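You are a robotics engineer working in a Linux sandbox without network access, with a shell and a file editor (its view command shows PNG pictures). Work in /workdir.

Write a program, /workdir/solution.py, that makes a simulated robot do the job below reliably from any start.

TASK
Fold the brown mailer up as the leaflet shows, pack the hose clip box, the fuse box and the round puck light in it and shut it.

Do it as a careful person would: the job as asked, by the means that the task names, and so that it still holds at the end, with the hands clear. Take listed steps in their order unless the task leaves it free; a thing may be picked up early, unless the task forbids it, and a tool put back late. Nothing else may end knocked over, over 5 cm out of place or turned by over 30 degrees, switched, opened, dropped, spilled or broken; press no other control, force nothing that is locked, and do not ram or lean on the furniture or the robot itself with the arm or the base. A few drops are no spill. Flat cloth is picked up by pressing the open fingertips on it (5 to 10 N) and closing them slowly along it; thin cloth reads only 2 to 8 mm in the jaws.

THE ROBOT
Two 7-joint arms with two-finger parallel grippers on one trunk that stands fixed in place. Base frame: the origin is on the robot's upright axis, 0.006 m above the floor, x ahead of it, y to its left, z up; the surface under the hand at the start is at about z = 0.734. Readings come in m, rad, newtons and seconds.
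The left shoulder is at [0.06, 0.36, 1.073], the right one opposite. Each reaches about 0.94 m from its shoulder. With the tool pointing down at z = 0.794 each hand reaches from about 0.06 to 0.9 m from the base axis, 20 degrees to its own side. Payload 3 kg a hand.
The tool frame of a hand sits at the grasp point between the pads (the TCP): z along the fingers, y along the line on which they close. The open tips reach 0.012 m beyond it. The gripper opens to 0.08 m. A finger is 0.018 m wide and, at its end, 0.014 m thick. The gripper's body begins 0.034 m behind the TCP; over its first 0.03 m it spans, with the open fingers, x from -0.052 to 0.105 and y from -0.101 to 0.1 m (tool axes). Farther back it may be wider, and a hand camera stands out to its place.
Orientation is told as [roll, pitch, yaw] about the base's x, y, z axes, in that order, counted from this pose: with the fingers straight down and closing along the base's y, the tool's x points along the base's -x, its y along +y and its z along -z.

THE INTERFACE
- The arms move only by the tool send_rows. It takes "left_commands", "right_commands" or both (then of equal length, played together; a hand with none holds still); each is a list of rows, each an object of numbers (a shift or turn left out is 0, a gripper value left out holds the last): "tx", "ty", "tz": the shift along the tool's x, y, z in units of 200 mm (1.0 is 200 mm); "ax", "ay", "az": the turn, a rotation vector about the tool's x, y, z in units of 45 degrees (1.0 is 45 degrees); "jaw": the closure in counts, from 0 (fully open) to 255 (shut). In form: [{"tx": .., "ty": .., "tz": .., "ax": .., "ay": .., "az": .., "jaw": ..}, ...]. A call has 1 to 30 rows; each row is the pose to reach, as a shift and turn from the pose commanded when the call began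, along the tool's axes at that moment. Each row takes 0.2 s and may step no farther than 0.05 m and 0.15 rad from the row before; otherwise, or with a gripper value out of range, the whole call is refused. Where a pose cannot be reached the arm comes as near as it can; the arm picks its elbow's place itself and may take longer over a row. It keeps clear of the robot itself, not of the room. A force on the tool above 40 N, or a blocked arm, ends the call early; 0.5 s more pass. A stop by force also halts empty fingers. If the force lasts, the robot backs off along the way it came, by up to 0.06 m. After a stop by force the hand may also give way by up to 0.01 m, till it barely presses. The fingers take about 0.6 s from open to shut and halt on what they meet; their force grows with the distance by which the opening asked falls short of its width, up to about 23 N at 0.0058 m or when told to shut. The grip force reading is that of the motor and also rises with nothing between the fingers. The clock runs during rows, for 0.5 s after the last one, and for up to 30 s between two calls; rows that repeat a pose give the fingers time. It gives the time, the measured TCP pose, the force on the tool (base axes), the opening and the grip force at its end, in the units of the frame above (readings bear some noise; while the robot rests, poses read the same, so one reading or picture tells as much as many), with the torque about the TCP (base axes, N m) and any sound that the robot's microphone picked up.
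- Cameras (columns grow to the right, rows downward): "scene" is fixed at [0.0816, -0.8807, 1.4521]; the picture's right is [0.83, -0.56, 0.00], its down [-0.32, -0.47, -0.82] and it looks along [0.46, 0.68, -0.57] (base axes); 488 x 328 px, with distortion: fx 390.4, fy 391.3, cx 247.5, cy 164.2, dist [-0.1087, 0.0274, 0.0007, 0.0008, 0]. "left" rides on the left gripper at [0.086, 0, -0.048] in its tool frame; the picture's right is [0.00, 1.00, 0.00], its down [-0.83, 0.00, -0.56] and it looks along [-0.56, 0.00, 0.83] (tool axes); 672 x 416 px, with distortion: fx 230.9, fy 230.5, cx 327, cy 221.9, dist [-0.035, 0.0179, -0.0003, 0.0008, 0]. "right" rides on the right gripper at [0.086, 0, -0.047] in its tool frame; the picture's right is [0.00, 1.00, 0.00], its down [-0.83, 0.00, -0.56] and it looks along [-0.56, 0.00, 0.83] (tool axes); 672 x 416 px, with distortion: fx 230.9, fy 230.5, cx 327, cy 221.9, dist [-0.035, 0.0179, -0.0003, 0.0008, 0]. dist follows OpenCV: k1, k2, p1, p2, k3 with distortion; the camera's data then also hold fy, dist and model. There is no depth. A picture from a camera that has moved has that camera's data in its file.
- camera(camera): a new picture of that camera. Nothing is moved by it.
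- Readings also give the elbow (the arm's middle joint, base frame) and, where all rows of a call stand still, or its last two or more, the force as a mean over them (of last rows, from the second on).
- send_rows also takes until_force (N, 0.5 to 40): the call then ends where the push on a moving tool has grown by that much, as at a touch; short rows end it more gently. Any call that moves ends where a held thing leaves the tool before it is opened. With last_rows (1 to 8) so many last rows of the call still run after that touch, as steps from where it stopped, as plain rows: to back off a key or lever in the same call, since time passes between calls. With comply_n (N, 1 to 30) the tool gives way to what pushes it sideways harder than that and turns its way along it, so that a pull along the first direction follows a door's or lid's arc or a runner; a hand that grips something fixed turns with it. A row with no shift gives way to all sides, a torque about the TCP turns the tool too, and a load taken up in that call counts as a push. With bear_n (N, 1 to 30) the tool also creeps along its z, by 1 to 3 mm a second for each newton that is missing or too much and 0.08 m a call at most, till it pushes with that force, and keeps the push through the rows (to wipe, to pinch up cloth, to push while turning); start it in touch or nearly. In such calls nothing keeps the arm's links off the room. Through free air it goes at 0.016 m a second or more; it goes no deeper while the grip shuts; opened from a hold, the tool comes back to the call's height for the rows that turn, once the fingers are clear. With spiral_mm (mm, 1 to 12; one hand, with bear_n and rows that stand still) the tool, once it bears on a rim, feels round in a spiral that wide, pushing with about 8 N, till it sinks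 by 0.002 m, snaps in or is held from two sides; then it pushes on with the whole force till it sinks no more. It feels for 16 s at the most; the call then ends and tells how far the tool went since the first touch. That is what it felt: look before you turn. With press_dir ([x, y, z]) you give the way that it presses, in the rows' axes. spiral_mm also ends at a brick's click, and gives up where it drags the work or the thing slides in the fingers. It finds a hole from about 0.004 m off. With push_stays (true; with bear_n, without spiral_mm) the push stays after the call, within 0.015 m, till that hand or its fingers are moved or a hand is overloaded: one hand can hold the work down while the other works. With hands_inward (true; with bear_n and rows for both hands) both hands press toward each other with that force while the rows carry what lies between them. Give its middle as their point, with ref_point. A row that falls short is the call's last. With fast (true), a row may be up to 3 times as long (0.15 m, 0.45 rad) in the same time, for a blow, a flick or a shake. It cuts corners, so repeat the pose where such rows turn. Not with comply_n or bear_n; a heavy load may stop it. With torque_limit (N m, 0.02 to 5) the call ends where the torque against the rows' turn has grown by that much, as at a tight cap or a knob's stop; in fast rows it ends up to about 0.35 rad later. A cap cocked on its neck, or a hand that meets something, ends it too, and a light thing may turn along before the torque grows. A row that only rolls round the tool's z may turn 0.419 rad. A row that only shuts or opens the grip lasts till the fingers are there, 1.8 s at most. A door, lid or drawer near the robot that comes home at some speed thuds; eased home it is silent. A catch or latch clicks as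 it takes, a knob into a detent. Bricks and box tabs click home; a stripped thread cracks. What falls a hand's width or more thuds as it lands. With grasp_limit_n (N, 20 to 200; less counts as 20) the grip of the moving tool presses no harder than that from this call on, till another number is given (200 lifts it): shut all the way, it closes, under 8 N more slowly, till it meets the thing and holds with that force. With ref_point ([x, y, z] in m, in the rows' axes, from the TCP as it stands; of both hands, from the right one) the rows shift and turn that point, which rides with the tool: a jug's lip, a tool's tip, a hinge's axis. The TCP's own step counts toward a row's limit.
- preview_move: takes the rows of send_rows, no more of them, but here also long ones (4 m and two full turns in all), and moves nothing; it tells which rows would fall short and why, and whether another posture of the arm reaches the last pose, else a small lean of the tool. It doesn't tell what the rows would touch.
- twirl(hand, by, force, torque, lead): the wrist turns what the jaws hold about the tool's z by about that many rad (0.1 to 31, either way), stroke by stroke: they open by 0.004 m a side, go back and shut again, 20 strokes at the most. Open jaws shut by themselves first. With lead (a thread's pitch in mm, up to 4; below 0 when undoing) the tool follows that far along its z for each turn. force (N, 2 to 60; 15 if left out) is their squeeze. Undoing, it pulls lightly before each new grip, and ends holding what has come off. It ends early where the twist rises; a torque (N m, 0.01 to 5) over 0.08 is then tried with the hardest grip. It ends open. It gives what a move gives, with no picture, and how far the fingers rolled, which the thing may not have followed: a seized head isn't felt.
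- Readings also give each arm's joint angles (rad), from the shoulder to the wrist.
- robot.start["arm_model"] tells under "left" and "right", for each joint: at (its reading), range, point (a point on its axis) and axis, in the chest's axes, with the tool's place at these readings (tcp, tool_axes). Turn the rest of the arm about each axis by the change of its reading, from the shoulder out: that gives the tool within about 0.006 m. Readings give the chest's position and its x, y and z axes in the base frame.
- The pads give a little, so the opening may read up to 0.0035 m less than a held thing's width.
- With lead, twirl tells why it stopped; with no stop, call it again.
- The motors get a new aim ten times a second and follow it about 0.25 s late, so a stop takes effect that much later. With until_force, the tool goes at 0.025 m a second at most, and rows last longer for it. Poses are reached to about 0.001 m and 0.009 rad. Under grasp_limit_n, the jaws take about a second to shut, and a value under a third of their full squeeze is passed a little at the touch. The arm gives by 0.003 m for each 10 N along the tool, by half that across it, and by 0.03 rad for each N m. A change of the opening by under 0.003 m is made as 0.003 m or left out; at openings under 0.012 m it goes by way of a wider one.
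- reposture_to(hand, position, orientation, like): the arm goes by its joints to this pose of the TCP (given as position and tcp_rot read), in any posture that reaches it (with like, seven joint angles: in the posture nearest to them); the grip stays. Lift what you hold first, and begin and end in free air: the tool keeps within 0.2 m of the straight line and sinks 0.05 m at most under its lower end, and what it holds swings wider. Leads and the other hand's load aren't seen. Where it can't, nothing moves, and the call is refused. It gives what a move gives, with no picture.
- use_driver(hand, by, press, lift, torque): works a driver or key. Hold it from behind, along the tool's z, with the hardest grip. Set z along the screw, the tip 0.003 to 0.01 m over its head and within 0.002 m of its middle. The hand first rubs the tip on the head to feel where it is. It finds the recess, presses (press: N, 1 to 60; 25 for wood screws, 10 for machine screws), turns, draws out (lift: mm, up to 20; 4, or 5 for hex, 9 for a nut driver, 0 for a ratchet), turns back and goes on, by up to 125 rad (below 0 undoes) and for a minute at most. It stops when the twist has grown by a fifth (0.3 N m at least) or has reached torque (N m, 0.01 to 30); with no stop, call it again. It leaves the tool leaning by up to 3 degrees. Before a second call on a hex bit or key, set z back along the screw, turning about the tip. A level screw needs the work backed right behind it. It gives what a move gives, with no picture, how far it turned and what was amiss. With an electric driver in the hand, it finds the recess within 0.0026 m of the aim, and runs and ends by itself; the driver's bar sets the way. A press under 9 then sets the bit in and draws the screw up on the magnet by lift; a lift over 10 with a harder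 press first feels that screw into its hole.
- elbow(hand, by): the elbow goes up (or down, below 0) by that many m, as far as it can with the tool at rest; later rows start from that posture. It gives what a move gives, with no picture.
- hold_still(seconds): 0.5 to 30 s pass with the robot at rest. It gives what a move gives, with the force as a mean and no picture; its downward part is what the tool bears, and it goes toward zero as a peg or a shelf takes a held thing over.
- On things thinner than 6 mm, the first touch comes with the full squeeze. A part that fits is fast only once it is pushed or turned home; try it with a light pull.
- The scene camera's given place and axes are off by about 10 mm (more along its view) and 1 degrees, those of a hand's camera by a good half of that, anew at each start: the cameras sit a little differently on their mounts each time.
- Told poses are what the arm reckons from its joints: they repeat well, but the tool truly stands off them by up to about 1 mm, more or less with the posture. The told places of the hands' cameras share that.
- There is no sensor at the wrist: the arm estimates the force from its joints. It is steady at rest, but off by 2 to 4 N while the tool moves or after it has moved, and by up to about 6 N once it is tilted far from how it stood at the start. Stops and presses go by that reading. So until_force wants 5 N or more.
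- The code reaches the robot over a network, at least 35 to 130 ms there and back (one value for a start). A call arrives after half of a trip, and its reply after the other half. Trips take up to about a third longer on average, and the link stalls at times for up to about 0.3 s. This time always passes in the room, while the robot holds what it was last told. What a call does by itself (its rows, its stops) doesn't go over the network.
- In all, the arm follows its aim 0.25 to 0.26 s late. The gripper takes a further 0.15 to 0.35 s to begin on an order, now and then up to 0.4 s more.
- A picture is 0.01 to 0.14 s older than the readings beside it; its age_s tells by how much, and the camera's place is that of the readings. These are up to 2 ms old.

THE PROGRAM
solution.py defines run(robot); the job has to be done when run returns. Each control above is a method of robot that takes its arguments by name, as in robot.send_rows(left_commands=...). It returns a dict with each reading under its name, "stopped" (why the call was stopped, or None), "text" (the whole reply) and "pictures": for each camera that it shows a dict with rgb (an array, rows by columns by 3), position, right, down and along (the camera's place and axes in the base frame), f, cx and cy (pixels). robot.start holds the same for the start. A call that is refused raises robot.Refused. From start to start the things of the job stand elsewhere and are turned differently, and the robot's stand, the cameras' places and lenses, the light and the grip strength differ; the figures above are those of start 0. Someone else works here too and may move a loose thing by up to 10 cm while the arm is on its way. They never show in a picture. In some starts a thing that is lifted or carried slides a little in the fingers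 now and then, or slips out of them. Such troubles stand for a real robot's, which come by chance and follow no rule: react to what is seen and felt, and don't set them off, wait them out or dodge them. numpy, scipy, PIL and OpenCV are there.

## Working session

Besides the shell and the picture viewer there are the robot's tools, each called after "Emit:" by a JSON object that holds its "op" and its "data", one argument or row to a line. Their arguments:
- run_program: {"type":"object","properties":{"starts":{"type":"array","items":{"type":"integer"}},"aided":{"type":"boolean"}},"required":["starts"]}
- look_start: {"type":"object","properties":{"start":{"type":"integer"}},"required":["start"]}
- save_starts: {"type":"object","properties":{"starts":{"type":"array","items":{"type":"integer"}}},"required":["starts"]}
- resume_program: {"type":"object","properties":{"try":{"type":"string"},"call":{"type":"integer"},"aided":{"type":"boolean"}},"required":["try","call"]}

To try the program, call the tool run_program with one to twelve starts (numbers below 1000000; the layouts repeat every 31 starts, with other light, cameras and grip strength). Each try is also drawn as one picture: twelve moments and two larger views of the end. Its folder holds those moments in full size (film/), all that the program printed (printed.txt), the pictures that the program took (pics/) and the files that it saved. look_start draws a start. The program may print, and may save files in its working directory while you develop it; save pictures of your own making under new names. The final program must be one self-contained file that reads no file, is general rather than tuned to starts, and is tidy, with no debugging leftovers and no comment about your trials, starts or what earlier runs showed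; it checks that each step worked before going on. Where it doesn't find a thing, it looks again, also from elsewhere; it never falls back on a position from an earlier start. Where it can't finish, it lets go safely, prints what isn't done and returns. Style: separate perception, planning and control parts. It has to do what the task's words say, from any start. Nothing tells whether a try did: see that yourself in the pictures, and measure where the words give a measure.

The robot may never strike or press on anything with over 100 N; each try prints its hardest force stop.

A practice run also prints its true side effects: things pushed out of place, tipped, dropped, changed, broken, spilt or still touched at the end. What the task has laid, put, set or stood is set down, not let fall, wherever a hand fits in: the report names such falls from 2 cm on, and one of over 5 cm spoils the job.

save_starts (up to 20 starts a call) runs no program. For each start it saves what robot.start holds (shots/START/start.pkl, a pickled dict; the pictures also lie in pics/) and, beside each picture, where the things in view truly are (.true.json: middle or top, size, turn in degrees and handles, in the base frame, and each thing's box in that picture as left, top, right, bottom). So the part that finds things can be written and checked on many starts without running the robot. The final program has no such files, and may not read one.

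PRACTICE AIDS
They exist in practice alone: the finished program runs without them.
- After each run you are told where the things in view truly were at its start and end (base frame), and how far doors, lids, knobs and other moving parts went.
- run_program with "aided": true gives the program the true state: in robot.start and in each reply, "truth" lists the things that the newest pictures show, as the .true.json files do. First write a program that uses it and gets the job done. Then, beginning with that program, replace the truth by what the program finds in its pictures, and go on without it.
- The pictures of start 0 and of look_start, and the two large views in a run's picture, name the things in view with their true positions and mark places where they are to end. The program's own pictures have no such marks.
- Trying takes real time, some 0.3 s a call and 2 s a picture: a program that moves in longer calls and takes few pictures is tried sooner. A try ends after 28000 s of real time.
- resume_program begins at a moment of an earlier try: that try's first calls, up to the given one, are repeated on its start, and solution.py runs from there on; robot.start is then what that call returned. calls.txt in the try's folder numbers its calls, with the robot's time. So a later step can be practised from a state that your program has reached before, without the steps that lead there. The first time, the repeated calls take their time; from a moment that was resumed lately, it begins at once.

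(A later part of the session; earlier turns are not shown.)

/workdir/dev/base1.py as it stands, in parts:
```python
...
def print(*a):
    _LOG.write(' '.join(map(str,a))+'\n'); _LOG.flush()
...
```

View /workdir/pics/a.png

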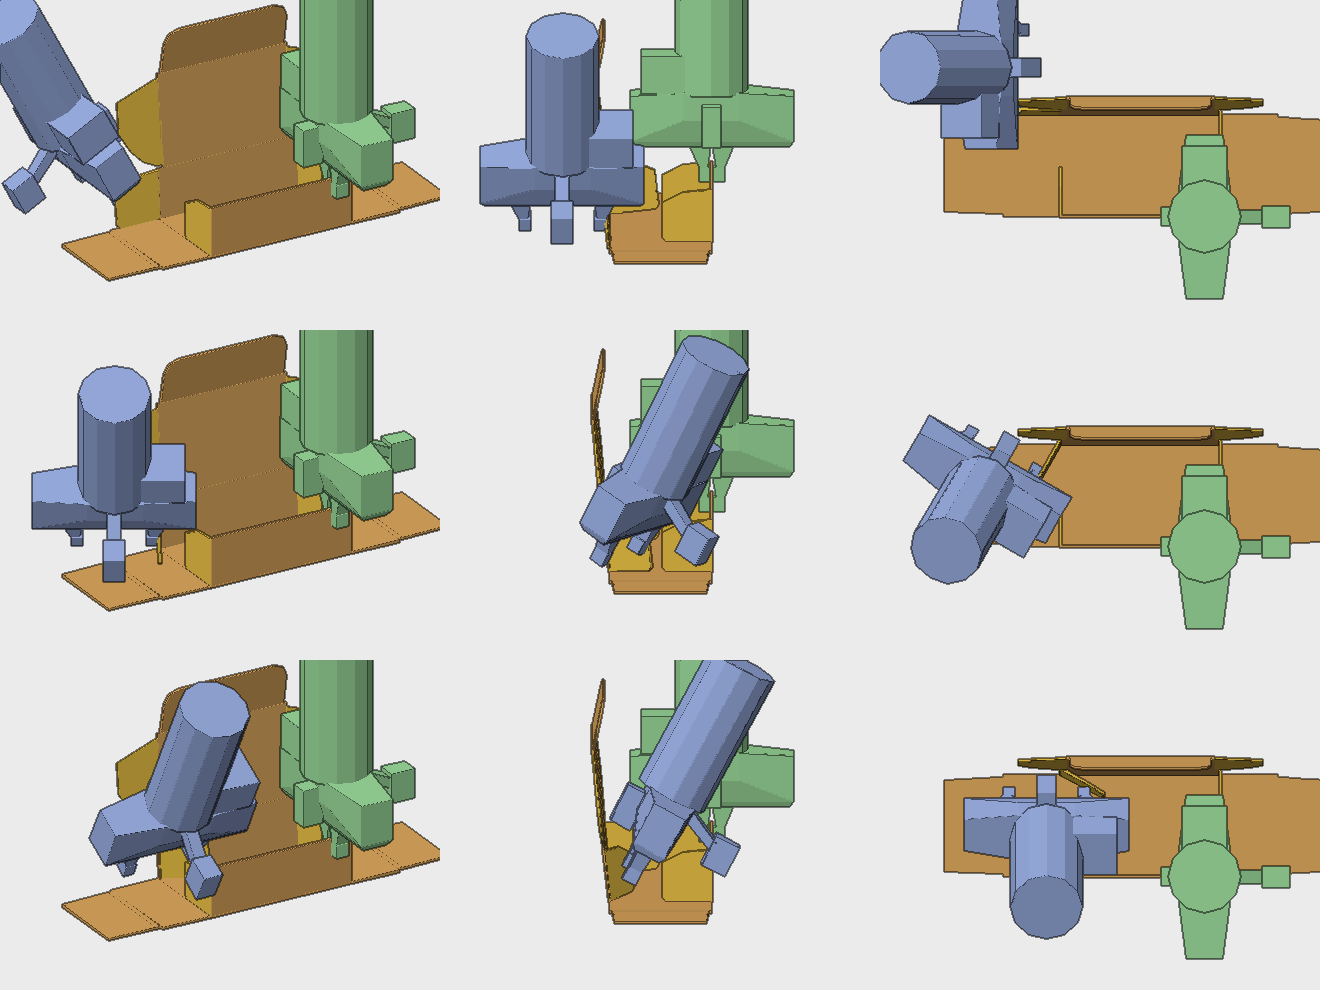

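```bash
cd /workdir && ls && cat dev/base1.py && cat dev/skills.py && cat mk.sh && cat last.sh
```

```text
dev
last.sh
mk.sh
pics
runs
shots
solution.py
start0
summ.py
import math, time, pickle
import numpy as np
import cv2
from scipy.spatial.transform import Rotation as Rot
_LOG=open('out.txt','w')
def print(*a):
    _LOG.write(' '.join(map(str,a))+'\n'); _LOG.flush()
np.set_printoptions(precision=1,suppress=True,linewidth=200)
R0 = np.diag([-1.0, 1.0, -1.0])
def rpy2R(r): return Rot.from_euler('xyz', r).as_matrix() @ R0
def R2rpy(R): return Rot.from_matrix(R @ R0.T).as_euler('xyz')
def rot(ax,deg): return Rot.from_euler(ax,deg,degrees=True).as_matrix()
def att(yaw=0,tu=0,tv=0):
    """yaw of the hand, then fingers leaning toward +u by tu and toward +v by tv degrees"""
    return Rot.from_rotvec(np.radians([tv,-tu,0])).as_matrix()@rot('z',yaw)@R0
def counts(gap): return float(np.clip(255*(1-gap/80),0,255))
H={'L':'left','R':'right'}
SH={'front wall':'F','back wall':'B','lid':'lid','tuck flap':'tuck'}
for s in ('left','right'):
    for a,b in {'front ear':'fe','back ear':'be','outer wall':'o','wall top':'t','inner wall':'i','lid wing':'w'}.items(): SH[s+' '+a]=s[0].upper()+b
DRY=False
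class Abort(Exception): pass
class Bot:
    """poses in mm in the work frame"""
    def __init__(s, robot):
        s.r=robot; s.last=robot.start; s.O=np.zeros(3); s.Q=np.eye(3); s.n=0; s.log=[]
        s.cmdw={h:s.measw(h) for h in 'LR'}; s.truth={}; s.note(robot.start); s.quiet=False
    def note(s,r):
        s.truth={t['name']:t for t in r.get('truth',[])}
    def frame(s):
        m=s.truth['brown mailer']; s.O=np.array([*m['centre'][:2],m['foot_top_z'][0]]); s.Q=rot('z',m['yaw']+90)
    def measw(s,h): return np.array(s.last[H[h]+'_position']), rpy2R(s.last[H[h]+'_tcp_rot'])
    def loc(s,pR): return s.Q.T@(pR[0]-s.O)*1000, s.Q.T@pR[1]
    def wor(s,p,R): return s.O+s.Q@np.array(p,float)/1000, s.Q@R
    def meas(s,h): return s.loc(s.measw(h))
    def cmd(s,h): return s.loc(s.cmdw[h])
    def force(s,h): return s.Q.T@np.array(s.last.get(H[h]+'_mean force',s.last[H[h]+'_wrist_force']))
    def sync(s,hs='LR'):
        for h in hs: s.cmdw[h]=s.measw(h)
    def angles(s): return {SH[n[13:]]:t['now'] for n,t in s.truth.items() if 'now' in t}
    def show(s,tag='',hs='LR'):
        o=f'[{s.n}] {tag}'
        for h in hs:
            o+=' %s(%.0f %.0f %.1f) F(%.0f %.0f %.0f) g%.1f'%(h,*s.meas(h)[0],*s.force(h),s.last[H[h]+"_finger_gap"]*1000)
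        m=s.truth.get('brown mailer')
        if m:
            p=s.Q.T@(np.array(m['centre'])-s.O)*1000; yw=(m['yaw']+90-math.degrees(math.atan2(s.Q[1,0],s.Q[0,0]))+180)%360-180
            o+=f' |M {p[0]:.0f} {p[1]:.0f} {p[2]:.0f} y{yw:.0f} t{m["tilt"]}|'
        o+=' '+' '.join(f'{k}={v:.0f}' for k,v in sorted(s.angles().items()) if abs(v)>0.9)
        ex=[l for l in s.last['text'].split('\n') if not l.startswith(('t:','left_','right_','chest','left joints','right joints','stops so far'))]
        print(o,*[e.replace('the force on the tool changed by as much as was asked; the commanded pose now lies on the row\'s line, as far along as the tool got','TOUCH') for e in ex])
    def pic(s,c):
        r=s.r.camera(camera=H.get(c,c)); s.n+=1; s.note(r); return r['pictures'][H.get(c,c)]
    def took(s,r,tag,hs):
        s.last=r; s.n+=1; s.note(r)
        s.log.append({'n':s.n,'tag':tag,**{k:v for k,v in r.items() if k!='pictures'}})
        if not s.quiet or r['stopped']: s.show(tag,hs)
    def wait(s,t,tag='wait'):
        s.took(s.r.hold_still(seconds=t),tag,'LR')
    def go(s, tag='', step=40, rstep=0.13, rest=0, opts={}, **T):
        """T: hand -> list of waypoints (p, R or None, gap or None); lists of two hands go leg by leg together"""
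        T={h:(w if isinstance(w,list) else [w]) for h,w in T.items()}
        P={h:[] for h in T}; cur={h:s.cmd(h) for h in T}
        for k in range(max(map(len,T.values()))):
            n=1; seg={}
            for h,W in T.items():
                w=tuple(W[min(k,len(W)-1)])+(None,None)
                p=cur[h][0] if w[0] is None else np.array(w[0],float); R=cur[h][1] if w[1] is None else w[1]
                rv=Rot.from_matrix(cur[h][1].T@R).as_rotvec(); seg[h]=(p,R,rv,w[2])
                n=max(n,math.ceil(np.linalg.norm(p-cur[h][0])/step),math.ceil(np.linalg.norm(rv)/rstep))
            for h,(p,R,rv,g) in seg.items():
                p0,Rc=cur[h]
                P[h]+=[(*s.wor(p0+(p-p0)*i/n, Rc@Rot.from_rotvec(rv*i/n).as_matrix()),g) for i in range(1,n+1)]
                cur[h]=(p,R)
        for h in P: P[h]+=[P[h][-1]]*rest
        n=len(P[h])
        for a in range(0,n,30):
            kw={}
            for h in P:
                p0,Rc=s.cmdw[h]; rows=[]
                for p,R,g in P[h][a:a+30]:
                    t=Rc.T@(p-p0)/0.2; w=Rot.from_matrix(Rc.T@R).as_rotvec()/(math.pi/4)
                    row=dict(zip(['tx','ty','tz','ax','ay','az'],map(float,[*t,*w])))
                    if g is not None: row['jaw']=counts(g)
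                    rows.append(row)
                kw[H[h]+'_commands']=rows
                s.cmdw[h]=P[h][a:a+30][-1][:2]
            s.took(s.r.send_rows(**kw,**opts),tag,''.join(P))
            far=[h for h in P if np.linalg.norm(s.meas(h)[0]-s.cmd(h)[0])>8]
            if s.last['stopped'] or far:
                s.sync(P if s.last['stopped'] else far)
                if 'until_force' not in opts or 'passed its limit' in s.last['text']: raise Abort()
                return False
        return True
    def save(s): pickle.dump((s.O,s.Q,s.log),open('log.pkl','wb'))
def A(*a): return np.array(a,float)
def cs(a): return math.cos(math.radians(a)), math.sin(math.radians(a))
def at(point,R,corner): return np.array(point,float)-R@np.array(corner,float)
def press(b,h,n,rows=10):
    b.go('bear',**{h:(None,)},rest=rows,opts=dict(bear_n=n,push_stays=True)); b.sync(h)
def touch(b,h,d,f=5,step=0.7):
    return not b.go('touch',**{h:(b.cmd(h)[0]+d,)},step=step,opts=dict(until_force=f))
def lift(b,h,dz=30):
    b.go('lift',**{h:(b.cmd(h)[0]+[0,0,dz],)},step=15); b.sync(h)
def need(b,k,lo,hi=999):
    v=b.angles().get(k)
    if not DRY and v is not None and not lo<=v<=hi: print('need',k,v); raise Abort()
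def run(robot):
    b=Bot(robot); b.n=globals().get('N0',0)
    if 'brown mailer' not in b.truth: b.pic('scene')
    b.frame()
    try: job(b)
    except Abort: print('ABORT')
    finally: b.save()
def side_pt(o,t,i,d,off=1.5):
    """(v,z) of the point d along the inner wall, on its outer surface"""
    p=A(103.4,1.5)+67.9*A(*cs(o))+6.7*A(*cs(o+t))+d*A(*cs(o+t+i)); return p+off*A(*cs(o+t+i-90))
#!/bin/bash
cd /workdir; cat > dev/job.py; cat dev/base1.py dev/skills.py dev/job.py > solution.py; python3 dev/dry.py "$@"
#!/bin/bash
# print out.txt of the newest run
d=$(ls -d /workdir/runs/* | sort -V | tail -1); echo $d; tail -n ${1:-100} $d/out.txt | cut -c1-${2:-260}; tail -n 8 $d/printed.txt
```

```bash
cd /workdir && cat dev/model.py && cat dev/dry.py
```

```text
"""offline geometry: Franka arms, hands, mailer; mm"""
import numpy as np, math, cv2
from scipy.spatial.transform import Rotation as Rot
from scipy.spatial import ConvexHull
R0=np.diag([-1.,1,-1])
def rot(ax,d): return Rot.from_euler(ax,d,degrees=True).as_matrix()
def att(yaw=0,tu=0,tv=0): return Rot.from_rotvec(np.radians([tv,-tu,0])).as_matrix()@rot('z',yaw)@R0
DH=[(0,333,0),(0,0,-90),(0,316,90),(82.5,0,90),(-82.5,384,-90),(0,0,90),(88,0,90)]
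def std(h,q):
    s=-1 if h=='L' else 1
    return np.array([s*q[0],q[1],s*q[2],-q[3],s*q[4],q[5]+math.pi/2*0+OFF6,s*q[6]])
OFF6=0
def frames(h,q):
    s=-1 if h=='L' else 1
    th=[s*q[0],q[1],s*q[2],-q[3],s*q[4],math.pi-q[5],s*q[6]]
    T=np.eye(4); T[:3,3]=[60,360 if h=='L' else -360,740]; out=[]
    for (a,d,al),t in zip(DH,th):
        ca,sa=math.cos(math.radians(al)),math.sin(math.radians(al)); c,s_=math.cos(t),math.sin(t)
        T=T@np.array([[c,-s_,0,a],[s_*ca,c*ca,-sa,-d*sa],[s_*sa,c*sa,ca,d*ca],[0,0,0,1]]); out.append(T)
    E=np.diag([-1.,-1,1,1]); E[2,3]=207; out.append(T@E)
    return out
LIM=np.array([[-2.86234,2.86234],[-1.72788,1.72788],[-2.86234,2.86234],[0.10472,3.03687],[-2.86234,2.86234],[-0.57596,3.12414],[-3.64774,2.07694]])
QH=np.array([0.5,0.2,0,2.2,0,0.7,0.])
def ik(h,p,R,q0=None,q3=0.):
    best=None
    for q7 in ([0,-1.6,-3,1.5] if q0 is None else [None]):
        q=QH.copy() if q0 is None else np.array(q0,float)
        if q7 is not None: q[6]=q7
        for it in range(80):
            F=frames(h,q); T=F[-1]
            e=np.r_[(p-T[:3,3])/300,Rot.from_matrix(R@T[:3,:3].T).as_rotvec()]
            J=np.array([np.r_[np.cross(f[:3,2],T[:3,3]-f[:3,3])/300,f[:3,2]] for f in F[:7]]).T*np.array([1,1,1,-1,1,-1,1])*(np.array([-1,1,-1,1,-1,1,-1]) if h=='L' else 1)
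            J=np.vstack([J,[0,0,.05,0,0,0,0]]); e2=np.r_[e,.05*(q3-q[2])]
            dq=np.linalg.solve(J.T@J+1e-4*np.eye(7),J.T@e2); dq*=min(1,.4/np.abs(dq).max())
            q=np.clip(q+dq,LIM[:,0],LIM[:,1])
            if np.abs(dq).max()<1e-5: break
        err=np.linalg.norm(e)
        if best is None or err<best[1]-1e-4: best=(q,err)
    return best
CAPS=[('l3',2,(0,0,-220),(0,0,-70),60),('l4',3,(0,0,-60),(0,0,60),60),('l5a',4,(0,0,-310),(0,0,-210),58),('l5b',4,(0,80,-200),(0,80,-40),32),
      ('l56',4,(0,-10,0),(0,80,0),50),('l7',6,(0,0,-45),(0,0,70),46),('bump',7,(0,-30,-125),(0,-62,-125),28)]
def caps(h,q):
    F=frames(h,q); return [(n,(F[i]@[*a,1])[:3],(F[i]@[*b,1])[:3],r) for n,i,a,b,r in CAPS]
def box(x,y,z): return np.array([[a,b,c] for a in x for b in y for c in z],float)
def hand(p,R,gap):
    g=gap/2; P={}
    for s,n in ((1,'+'),(-1,'-')):
        P['tip'+n]=box((-9,9),(s*g,s*(g+14)),(-6,12))
        P['fin'+n]=np.vstack([box((-9,9),(s*(g+4),s*(g+14)),(-6,)),box((-10.5,10.5),(s*g,s*(g+26)),(-34,))])
    P['body']=np.vstack([box((-17,17),(-97,97),(-34,)),box((-22,22),(-102,102),(-42,-98)),box((-31,31),(-35,35),(-70,-104))])
    P['block']=box((-54,-26),(-11,11),(-40,-90)); P['cam']=box((73,106),(-13,13),(-44,-84))
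    P['stalk']=np.vstack([box((28,),(-8,8),(-84,-100)),box((78,),(-8,8),(-62,-76))])
    P['l7']=np.array([[45*math.cos(a),45*math.sin(a),z] for a in np.arange(12)*math.pi/6 for z in (-102,-290)])
    P['bump']=box((-28,28),(-88,-30),(-104,-150))
    return {k:v@R.T+p for k,v in P.items()}
def mirror(P): return [(u,-v) for u,v in P]
def rect(u0,u1,v0,v1): return [(u0,v0),(u1,v0),(u1,v1),(u0,v1)]
PAN={'base':(None,None,None,rect(-64,64,-103.4,103.4)),
 'F':('base',(-64,0),(0,1),rect(-131.5,-64,-101,101)),'B':('base',(64,0),(0,-1),rect(64,132,-101,101)),
 'lid':('B',(132,0),(0,-1),rect(132,256.7,-93,93)),
 'tuck':('lid',(256.7,0),(0,-1),[(256.7,88),(300,88),(313,82),(319,68),(319,-68),(313,-82),(300,-88),(256.7,-88)])}
ear=[(66,100),(66,158),(70,162),(114,162),(127,136),(130,100)]
for S,s in (('L',1),('R',-1)):
    m=(lambda P:P) if s>0 else mirror
    PAN[S+'fe']=('F',(0,s*100),(s,0),m([(-u,v) for u,v in ear])); PAN[S+'be']=('B',(0,s*100),(s,0),m(ear))
    PAN[S+'o']=('base',(0,s*103.4),(s,0),m(rect(-64,64,103.4,171.3))); PAN[S+'t']=(S+'o',(0,s*171.3),(s,0),m(rect(-60,60,171.3,178)))
    PAN[S+'i']=(S+'t',(0,s*178),(s,0),m([(-60,178),(60,178),(57,245),(-57,245)]))
    PAN[S+'w']=('lid',(0,s*92),(s,0),m([(135,92),(137,104),(146,121),(162,136),(188,152),(230,152),(251,92)]))
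def panelT(ang):
    T={}
    for n,(par,piv,ax,_) in PAN.items():
        if par is None: T[n]=(np.eye(3),np.array([0,0,1.5])); continue
        R=Rot.from_rotvec(np.r_[ax,0]*math.radians(ang.get(n,0))).as_matrix(); pv=np.r_[piv,0.]
        Rp,tp=T[par]; T[n]=(Rp@R,tp+Rp@(pv-R@pv))
    return T
def mailer(ang):
    return {n:np.array([[u,v,z] for u,v in PAN[n][3] for z in (-1.5,1.5)])@R.T+t for n,(R,t) in panelT(ang).items()}
from scipy.optimize import nnls
def dist(A,B):
    """distance between convex hulls"""
    D=(A[:,None]-B[None]).reshape(-1,3); w=1e4
    x,_=nnls(np.vstack([D.T,np.full(len(D),w)]),np.r_[0,0,0,w],maxiter=2000); return np.linalg.norm(D.T@x)
def near(A,B,lim=8,skip=lambda a,b:False):
    out=[]
    for a,P in A.items():
        for b,Q in B.items():
            if skip(a,b) or (P.min(0)-Q.max(0)).max()>lim or (Q.min(0)-P.max(0)).max()>lim: continue
            d=dist(P,Q)
            if d<lim: out.append((a,b,round(d)))
    return out
def armgap(qL,qR):
    o=[(dist(np.array([a,b]),np.array([c,d]))-r-s,n,m) for n,a,b,r in caps('L',qL) for m,c,d,s in caps('R',qR)]
    for h,q,g,qq in (('L',qL,'R',qR),('R',qR,'L',qL)):
        T=frames(h,q)[-1]; Hd=hand(T[:3,3],T[:3,:3],0)
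        for k in ('body','cam','block'):
            o+=[(dist(Hd[k],np.array([c,d]))-s,h+k,m) for m,c,d,s in caps(g,qq)]
    return sorted(o)
def draw(bodies,views=((180,20),(270,15),(180,89.9)),centre=(0,0,80),scale=0.8,size=(520,420),label=''):
    ims=[]
    for az,el in views:
        d=np.array([math.cos(math.radians(az))*math.cos(math.radians(el)),math.sin(math.radians(az))*math.cos(math.radians(el)),math.sin(math.radians(el))])
        r=np.cross([0,0,1],d); r/=np.linalg.norm(r); u=np.cross(d,r)
        im=np.full((size[1],size[0],3),235,np.uint8); zb=np.full(im.shape[:2],-1e9); Y,X=np.mgrid[:size[1],:size[0]]
        for P,col in bodies:
            Q=(P-centre)@np.array([r,-u,d]).T*scale+[size[0]/2,size[1]/2,0]; hull=ConvexHull(Q)
            for s,e in zip(hull.simplices,hull.equations):
                if e[2]<1e-2: continue
                m=np.zeros(zb.shape,np.uint8); cv2.fillConvexPoly(m,np.round(Q[s,:2]).astype(np.int32),1); m=m>0
                z=np.clip(-(e[0]*X[m]+e[1]*Y[m]+e[3])/e[2],Q[s,2].min(),Q[s,2].max()); k=z>zb[m]
                yy,xx=Y[m][k],X[m][k]; zb[yy,xx]=z[k]; im[yy,xx]=np.array(col)*(0.6+0.4*(e[:3]@[-.35,-.6,.72]))
        ed=np.abs(cv2.Laplacian(np.maximum(zb,-999),cv2.CV_64F))>3; im[ed]//=2
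        ims.append(im)
    cv2.putText(ims[0],label,(5,15),0,0.5,(0,0,0))
    return np.hstack(ims)
def scene(ang,hands):
    B=[(P,(90,160,210) if n[1:] not in ('fe','be','w') else (70,190,230)) for n,P in mailer(ang).items()]
    for h,x in hands.items(): B+=[(P,(220,170,150) if h=='L' else (150,210,150)) for P in hand(*x).values()]
    return B
"""kinematic dry run of solution.py: python3 dev/dry.py START | RUNDIR CALL"""
import sys,json,pickle,os,importlib.util
sys.path.insert(0,'/workdir/dev')
from model import *
N={'L':'left','R':'right'}
class Mock:
    class Refused(Exception): pass
    def __init__(s,start):
        s.start=start; s.truth=start['truth']; s.t=0; s.n=0
        s.q={h:np.array(start[N[h]+'_joint angles']) for h in 'LR'}
        s.P={h:(np.array(start[N[h]+'_position'])*1000,Rot.from_euler('xyz',start[N[h]+'_tcp_rot']).as_matrix()@R0) for h in 'LR'}
        s.g={h:start[N[h]+'_finger_gap']*1000 for h in 'LR'}
        s.zt=[t for t in s.truth if t['name']=='brown mailer'][0]['foot_top_z'][0]*1000
    def reply(s,stop=None):
        r={'stopped':stop,'text':'','t':s.t,'truth':s.truth,'pictures':{}}
        for h in 'LR':
            n=N[h]; r[n+'_position']=list(s.P[h][0]/1000); r[n+'_tcp_rot']=list(Rot.from_matrix(s.P[h][1]@R0).as_euler('xyz'))
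            r[n+'_wrist_force']=[0,0,0]; r[n+'_moment']=[0,0,0]; r[n+'_finger_gap']=s.g[h]/1000; r[n+'_joint angles']=list(s.q[h]); r[n+'_grasp_force']=0
        return r
    def low(s,h): return min((P[:,2].min()-s.zt,k) for k,P in hand(*s.P[h],s.g[h]).items())
    def send_rows(s,**kw):
        s.n+=1; rows={h:kw[N[h]+'_commands'] for h in 'LR' if N[h]+'_commands' in kw}; P0=dict(s.P); W={}; stop=None
        def warn(k,v,txt):
            if k not in W or v<W[k][0]: W[k]=(v,txt)
        n=len(next(iter(rows.values()))); lastchk=None
        for i in range(n):
            for h,rr in rows.items():
                r=rr[i]; p,R=P0[h]
                s.P[h]=(p+R@np.array([r.get(k,0) for k in ('tx','ty','tz')])*200,R@Rot.from_rotvec(np.array([r.get(k,0) for k in ('ax','ay','az')])*math.pi/4).as_matrix())
                if 'jaw' in r: s.g[h]=80*(1-r['jaw']/255)
                lo=s.low(h)
                if 'until_force' in kw and lo[0]<0: stop='touch'; s.P[h]=(s.P[h][0]-[0,0,lo[0]],s.P[h][1])
                elif lo[0]<(-1.5 if lo[1][:3]=='tip' else 3): warn('table'+h,lo[0],f'{h}{lo[1]} z={lo[0]:.0f}')
            s.t+=0.2
            key=np.r_[[np.r_[s.P[h][0],200*s.P[h][1].ravel()] for h in 'LR']]
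            if lastchk is None or np.abs(key-lastchk).max()>8 or i==n-1 or stop:
                lastchk=key
                for h in rows:
                    s.q[h],e=ik(h,*s.P[h],s.q[h],s.q[h][2]*0.9)
                    m=np.minimum(s.q[h]-LIM[:,0],LIM[:,1]-s.q[h])
                    if e>0.004: warn('ik'+h,-e,f'{h} IK err {e:.3f} row {i} q={s.q[h].round(2).tolist()}')
                    elif m.min()<0.08: warn('lim'+h,m.min(),f'{h} near limit j{m.argmin()+1}')
                g=armgap(s.q['L'],s.q['R'])[0]
                if g[0]<25: warn('arm',g[0],f'arms {g[0]:.0f} {g[1]}-{g[2]} row {i}')
                for a,b,d in near(hand(*s.P['L'],s.g['L']),hand(*s.P['R'],s.g['R']),12): warn('hand',d,f'hands {d} L{a}-R{b} row {i}')
            if stop: break
        f=sys._getframe(1); tag=f.f_locals.get('tag','')
        while f.f_back and f.f_code.co_name in ('go','play','move','_send','send','touch','press','lift'): f=f.f_back
        if W: print(f'call {s.n} {f.f_code.co_name}:{tag}:','; '.join(v[1] for v in W.values()))
        return s.reply(stop)
    def hold_still(s,seconds): s.n+=1; s.t+=seconds; return s.reply()
    def camera(s,camera): s.n+=1; return {'truth':s.truth,'pictures':{camera:None}}
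    def reposture_to(s,hand,position,orientation,like=None):
        s.n+=1; h=hand[0].upper(); s.P[h]=(np.array(position)*1000,Rot.from_euler('xyz',orientation).as_matrix()@R0); s.q[h],e=ik(h,*s.P[h],like,like[2])
        if e>0.004: print('reposture IK err',e)
        return s.reply()
if __name__=='__main__':
    if len(sys.argv)==2:
        st=pickle.load(open(f'/workdir/shots/{sys.argv[1]}/start.pkl','rb')); st['truth']=json.load(open(f'/workdir/shots/{sys.argv[1]}/pics/000_scene.true.json'))['things']
    else:
        import glob
        L=pickle.load(open(glob.glob(f'/workdir/runs/{sys.argv[1]}*')[0]+'/log.pkl','rb'))[2]; st=[r for r in L if r['n']<=int(sys.argv[2])][-1]
    os.makedirs('/tmp/dry',exist_ok=True); os.chdir('/tmp/dry')
    sp=importlib.util.spec_from_file_location('sol','/workdir/solution.py'); m=importlib.util.module_from_spec(sp); sp.loader.exec_module(m)
    m.DRY=True; R=Mock(st); m.run(R); print('dry: calls',R.n,'time',round(R.t))
```

```bash
cd /workdir && ls runs && for r in 016 019 021; do d=$(ls -d runs/${r}* | head -1); echo "== $d"; ls $d | head -20; f=$(ls $d/solution.py 2>/dev/null); [ -n "$f" ] && sed -n '/^def job/,$p' $f; done; ls pics | head -50
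```

```text
003_start0
004_start13
005_start13
006_start13
007_start13
008_start13
009_start13
010_start13
011_start13
012_start13
013_start13
014_start13
015_start0
016_start1
016_start13
016_start16
016_start17
016_start20
016_start28
016_start44
016_start75
017_start13
018_start13
019_start13
020_start13
021_start13
== runs/016_start1
calls.txt
film
film.png
log.pkl
out.txt
pics
printed.txt
solution.py
def job(b):
    Rh=att(180,-20); Rp=att(-90); c=(0,54*np.sign(Rp[0,1]),12)
    b.go('pre',L=([-150,160,200],att(-45),80),R=([60,-200,200],att(90),80))
    b.go('pre',L=[([-195,-20,120],Rp),([-195,-20,18],)],R=[([32,-68,120],Rh),([32,-68,21],)])
    b.pic('scene')
    press(b,'R',20)
    touch(b,'L',[0,0,-10])
    z0=b.meas('L')[0][2]-12
    def P(a,r,v=-20,dz=0): return (at([-64-r*cs(a)[0],v,z0+r*cs(a)[1]+dz],Rp,c),)
    b.go('in',L=P(0,67.5),step=2)
    b.go('in',L=P(0,61.5),step=1)
    b.go('arc',L=[P(a,61.5+a/25) for a in range(3,46,3)],step=4); need(b,'F',30)
    b.go('rel',L=P(40,80),step=5)
    v=92
    b.go('re',L=[P(8,80,v),P(15,67,v,-15)])
    b.go('push',L=[P(a,67,v,-15) for a in range(20,91,10)],step=12,rest=22)
    b.go('rel',L=([-170,v,68],),step=15)
    b.go('push',L=[P(a,56,v,2) for a in range(90,161,10)],step=10,rest=15)
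    b.go('rel',L=[P(a,58,v,2) for a in range(150,89,-10)]+[([-150,v,72],)],step=15)
    b.go('push',L=[P(a,56,v,2) for a in range(90,161,10)],step=10)
    b.go('bear',L=(None,),rest=29,opts=dict(bear_n=25)); b.sync('L')
    b.go('rel',L=[P(a,58,v,2) for a in range(150,89,-10)]+[([-150,v,72],)],step=15)
== runs/019_start13
calls.txt
film
film.png
log.pkl
out.txt
printed.txt
solution.py
def job(b):
    Rp=att(0); g=50; c=(0,-(g/2+14),12); u=0; z0=0.6
    def W(p): return (at([u,p[0],z0+p[1]],Rp,c),)
    b.go('arc',L=[W(side_pt(a/4,a,68-5+a/10)) for a in range(0,31,3)],step=4)
    b.go('rel',L=[W(side_pt(a/4,a,68-3)) for a in (24,18,12)]+[W((256,16))],step=6)
    b.go('re',L=[W((256,1)),W((244.5,1))],step=6)
    for o,ti in ((5,20),(12,30),(20,37),(30,41),(40,45),(50,50),(60,60)):
        b.go('o%d'%o,L=W(side_pt(o,ti,67.5)-[0,5+o/7]),step=4)
    for o,ti in ((70,70),(80,80),(90,90)): b.go('o%d'%o,L=W(side_pt(o,ti,53)),step=6)
    for z in (60,45,30): b.go('down',L=W((44,z)),step=4)
    for gg in (40,30,22,16,12,9):
        b.go('shift',L=([u,106-gg/2,z0+42],),step=4); b.go('close',L=(None,None,gg),rest=2)
    b.go('open',L=(None,None,40),rest=3)
    lift(b,'L',80); b.pic('left')
== runs/021_start13
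calls.txt
film
film.png
log.pkl
out.txt
pics
printed.txt
solution.py
def job(b):
    Rp=att(0); g=64; c=(0,-(g/2+14),12); u=0; z0=0.6
    def W(p): return (at([u,p[0],z0+p[1]],Rp,c),Rp,g)
    b.go('rel',L=[W(side_pt(45,55,5,68)),W(side_pt(30,35,0,72)),W((235,95)),W((235,60)),W((217,60))],step=12)
    for o,t in ((25,40),(35,45)): b.go('o%d'%o,L=W(side_pt(o,t,8,68)-[0,20]),step=8)
    for o,t in ((55,60),(75,70),(90,80)): b.go('o%d'%o,L=[W(side_pt(o-k*9,t-k*6,10,48)) for k in (1,0)],step=8); need(b,'Lo',o-15)
    for z in (60,45,30): b.go('down',L=W((46,z)),step=4)
    for gg in (50,40,30,22,16,12,9):
        b.quiet=True; b.go('shift',L=([u,max(92,105-gg/2),z0+42],),step=4); b.quiet=False; b.go('close',L=(None,None,gg),rest=2)
    b.go('open',L=(None,None,40),rest=3)
    lift(b,'L',80); b.pic('left')
a.png
b.png
sheet0.png
sheet1.png
```

```bash
cd /workdir && python3 -c "
import json
t=json.load(open('shots/13/pics/000_scene.true.json'))
for x in t['things']: print(x)
print([k for k in t])
"
```

```text
{'name': 'brown mailer', 'centre': [0.492, -0.014, 0.737], 'size': [0.206, 0.128, 0.003], 'yaw': -86.0, 'tilt': 0, 'foot_top_z': [0.735, 0.738], 'box': [114, 169, 198, 226]}
{'name': 'hose clip box', 'centre': [0.46, -0.398, 0.745], 'size': [0.075, 0.046, 0.019], 'yaw': -21.0, 'tilt': 0, 'foot_top_z': [0.735, 0.754], 'box': [248, 249, 283, 282]}
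{'name': 'brown mailer inside', 'top': [0.496, -0.014, 0.738], 'size': [0.162, 0.101], 'yaw': -86.0}
{'name': 'fuse box', 'centre': [0.667, 0.331, 0.744], 'size': [0.068, 0.042, 0.018], 'yaw': 136.0, 'tilt': 0, 'foot_top_z': [0.735, 0.753]}
{'name': 'round puck light', 'centre': [0.771, 0.165, 0.744], 'size': [0.056, 0.056, 0.018], 'yaw': 132.0, 'tilt': 0, 'foot_top_z': [0.735, 0.753], 'box': [162, 116, 175, 126]}
{'name': 'brown mailer left inner wall', 'centre': [0.475, 0.197, 0.737], 'handles': [[0.473, 0.223, 0.737]], 'moves': 'turns', 'axis': [1.0, 0.08, 0.0], 'pivot': [0.478, 0.163, 0.737], 'now': 0.0, 'shut_open': [90.0, 0.0], 'box': [81, 155, 123, 187]}
{'name': 'brown mailer left back ear', 'centre': [0.578, 0.122, 0.737], 'handles': [[0.572, 0.145, 0.737]], 'moves': 'turns', 'axis': [1.0, 0.08, 0.0], 'pivot': [0.582, 0.093, 0.737], 'now': 0.0, 'shut_open': [90.0, 0.0], 'box': [130, 152, 156, 169]}
{'name': 'brown mailer left wall top', 'centre': [0.478, 0.16, 0.737], 'moves': 'turns', 'axis': [1.0, 0.08, 0.0], 'pivot': [0.478, 0.157, 0.737], 'now': 0.0, 'shut_open': [90.0, 0.0], 'box': [96, 161, 124, 188]}
{'name': 'brown mailer left lid wing', 'centre': [0.677, 0.118, 0.737], 'handles': [[0.688, 0.145, 0.737]], 'moves': 'turns', 'axis': [1.0, 0.08, 0.0], 'pivot': [0.677, 0.093, 0.737], 'now': 0.0, 'shut_open': [90.0, 0.0], 'box': [153, 131, 178, 156]}
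{'name': 'brown mailer left outer wall', 'centre': [0.481, 0.123, 0.737], 'moves': 'turns', 'axis': [1.0, 0.08, 0.0], 'pivot': [0.484, 0.089, 0.737], 'now': 0.0, 'shut_open': [90.0, 0.0], 'box': [97, 161, 141, 198]}
{'name': 'brown mailer right inner wall', 'centre': [0.508, -0.225, 0.737], 'handles': [[0.51, -0.251, 0.737]], 'moves': 'turns', 'axis': [-1.0, -0.08, 0.0], 'pivot': [0.506, -0.192, 0.737], 'now': 0.0, 'shut_open': [90.0, 0.0], 'box': [196, 202, 240, 244]}
{'name': 'brown mailer right wall top', 'centre': [0.505, -0.188, 0.737], 'moves': 'turns', 'axis': [-1.0, -0.08, 0.0], 'pivot': [0.505, -0.185, 0.737], 'now': 0.0, 'shut_open': [90.0, 0.0], 'box': [195, 202, 220, 235]}
{'name': 'brown mailer right outer wall', 'centre': [0.502, -0.151, 0.737], 'moves': 'turns', 'axis': [-1.0, -0.08, 0.0], 'pivot': [0.5, -0.117, 0.737], 'now': 0.0, 'shut_open': [90.0, 0.0], 'box': [173, 192, 219, 235]}
{'name': 'brown mailer right front ear', 'centre': [0.405, -0.15, 0.737], 'handles': [[0.411, -0.173, 0.737]], 'moves': 'turns', 'axis': [-1.0, -0.08, 0.0], 'pivot': [0.401, -0.121, 0.737], 'now': -0.0, 'shut_open': [90.0, 0.0], 'box': [158, 226, 189, 248]}
{'name': 'brown mailer right back ear', 'centre': [0.598, -0.135, 0.737], 'handles': [[0.596, -0.158, 0.737]], 'moves': 'turns', 'axis': [-1.0, -0.08, 0.0], 'pivot': [0.598, -0.106, 0.737], 'now': 0.0, 'shut_open': [90.0, 0.0], 'box': [198, 177, 224, 198]}
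{'name': 'brown mailer left front ear', 'centre': [0.385, 0.107, 0.737], 'handles': [[0.387, 0.13, 0.737]], 'moves': 'turns', 'axis': [1.0, 0.08, 0.0], 'pivot': [0.385, 0.078, 0.737], 'now': -0.0, 'shut_open': [90.0, 0.0], 'box': [89, 192, 115, 214]}
['time_s', 'things']
```

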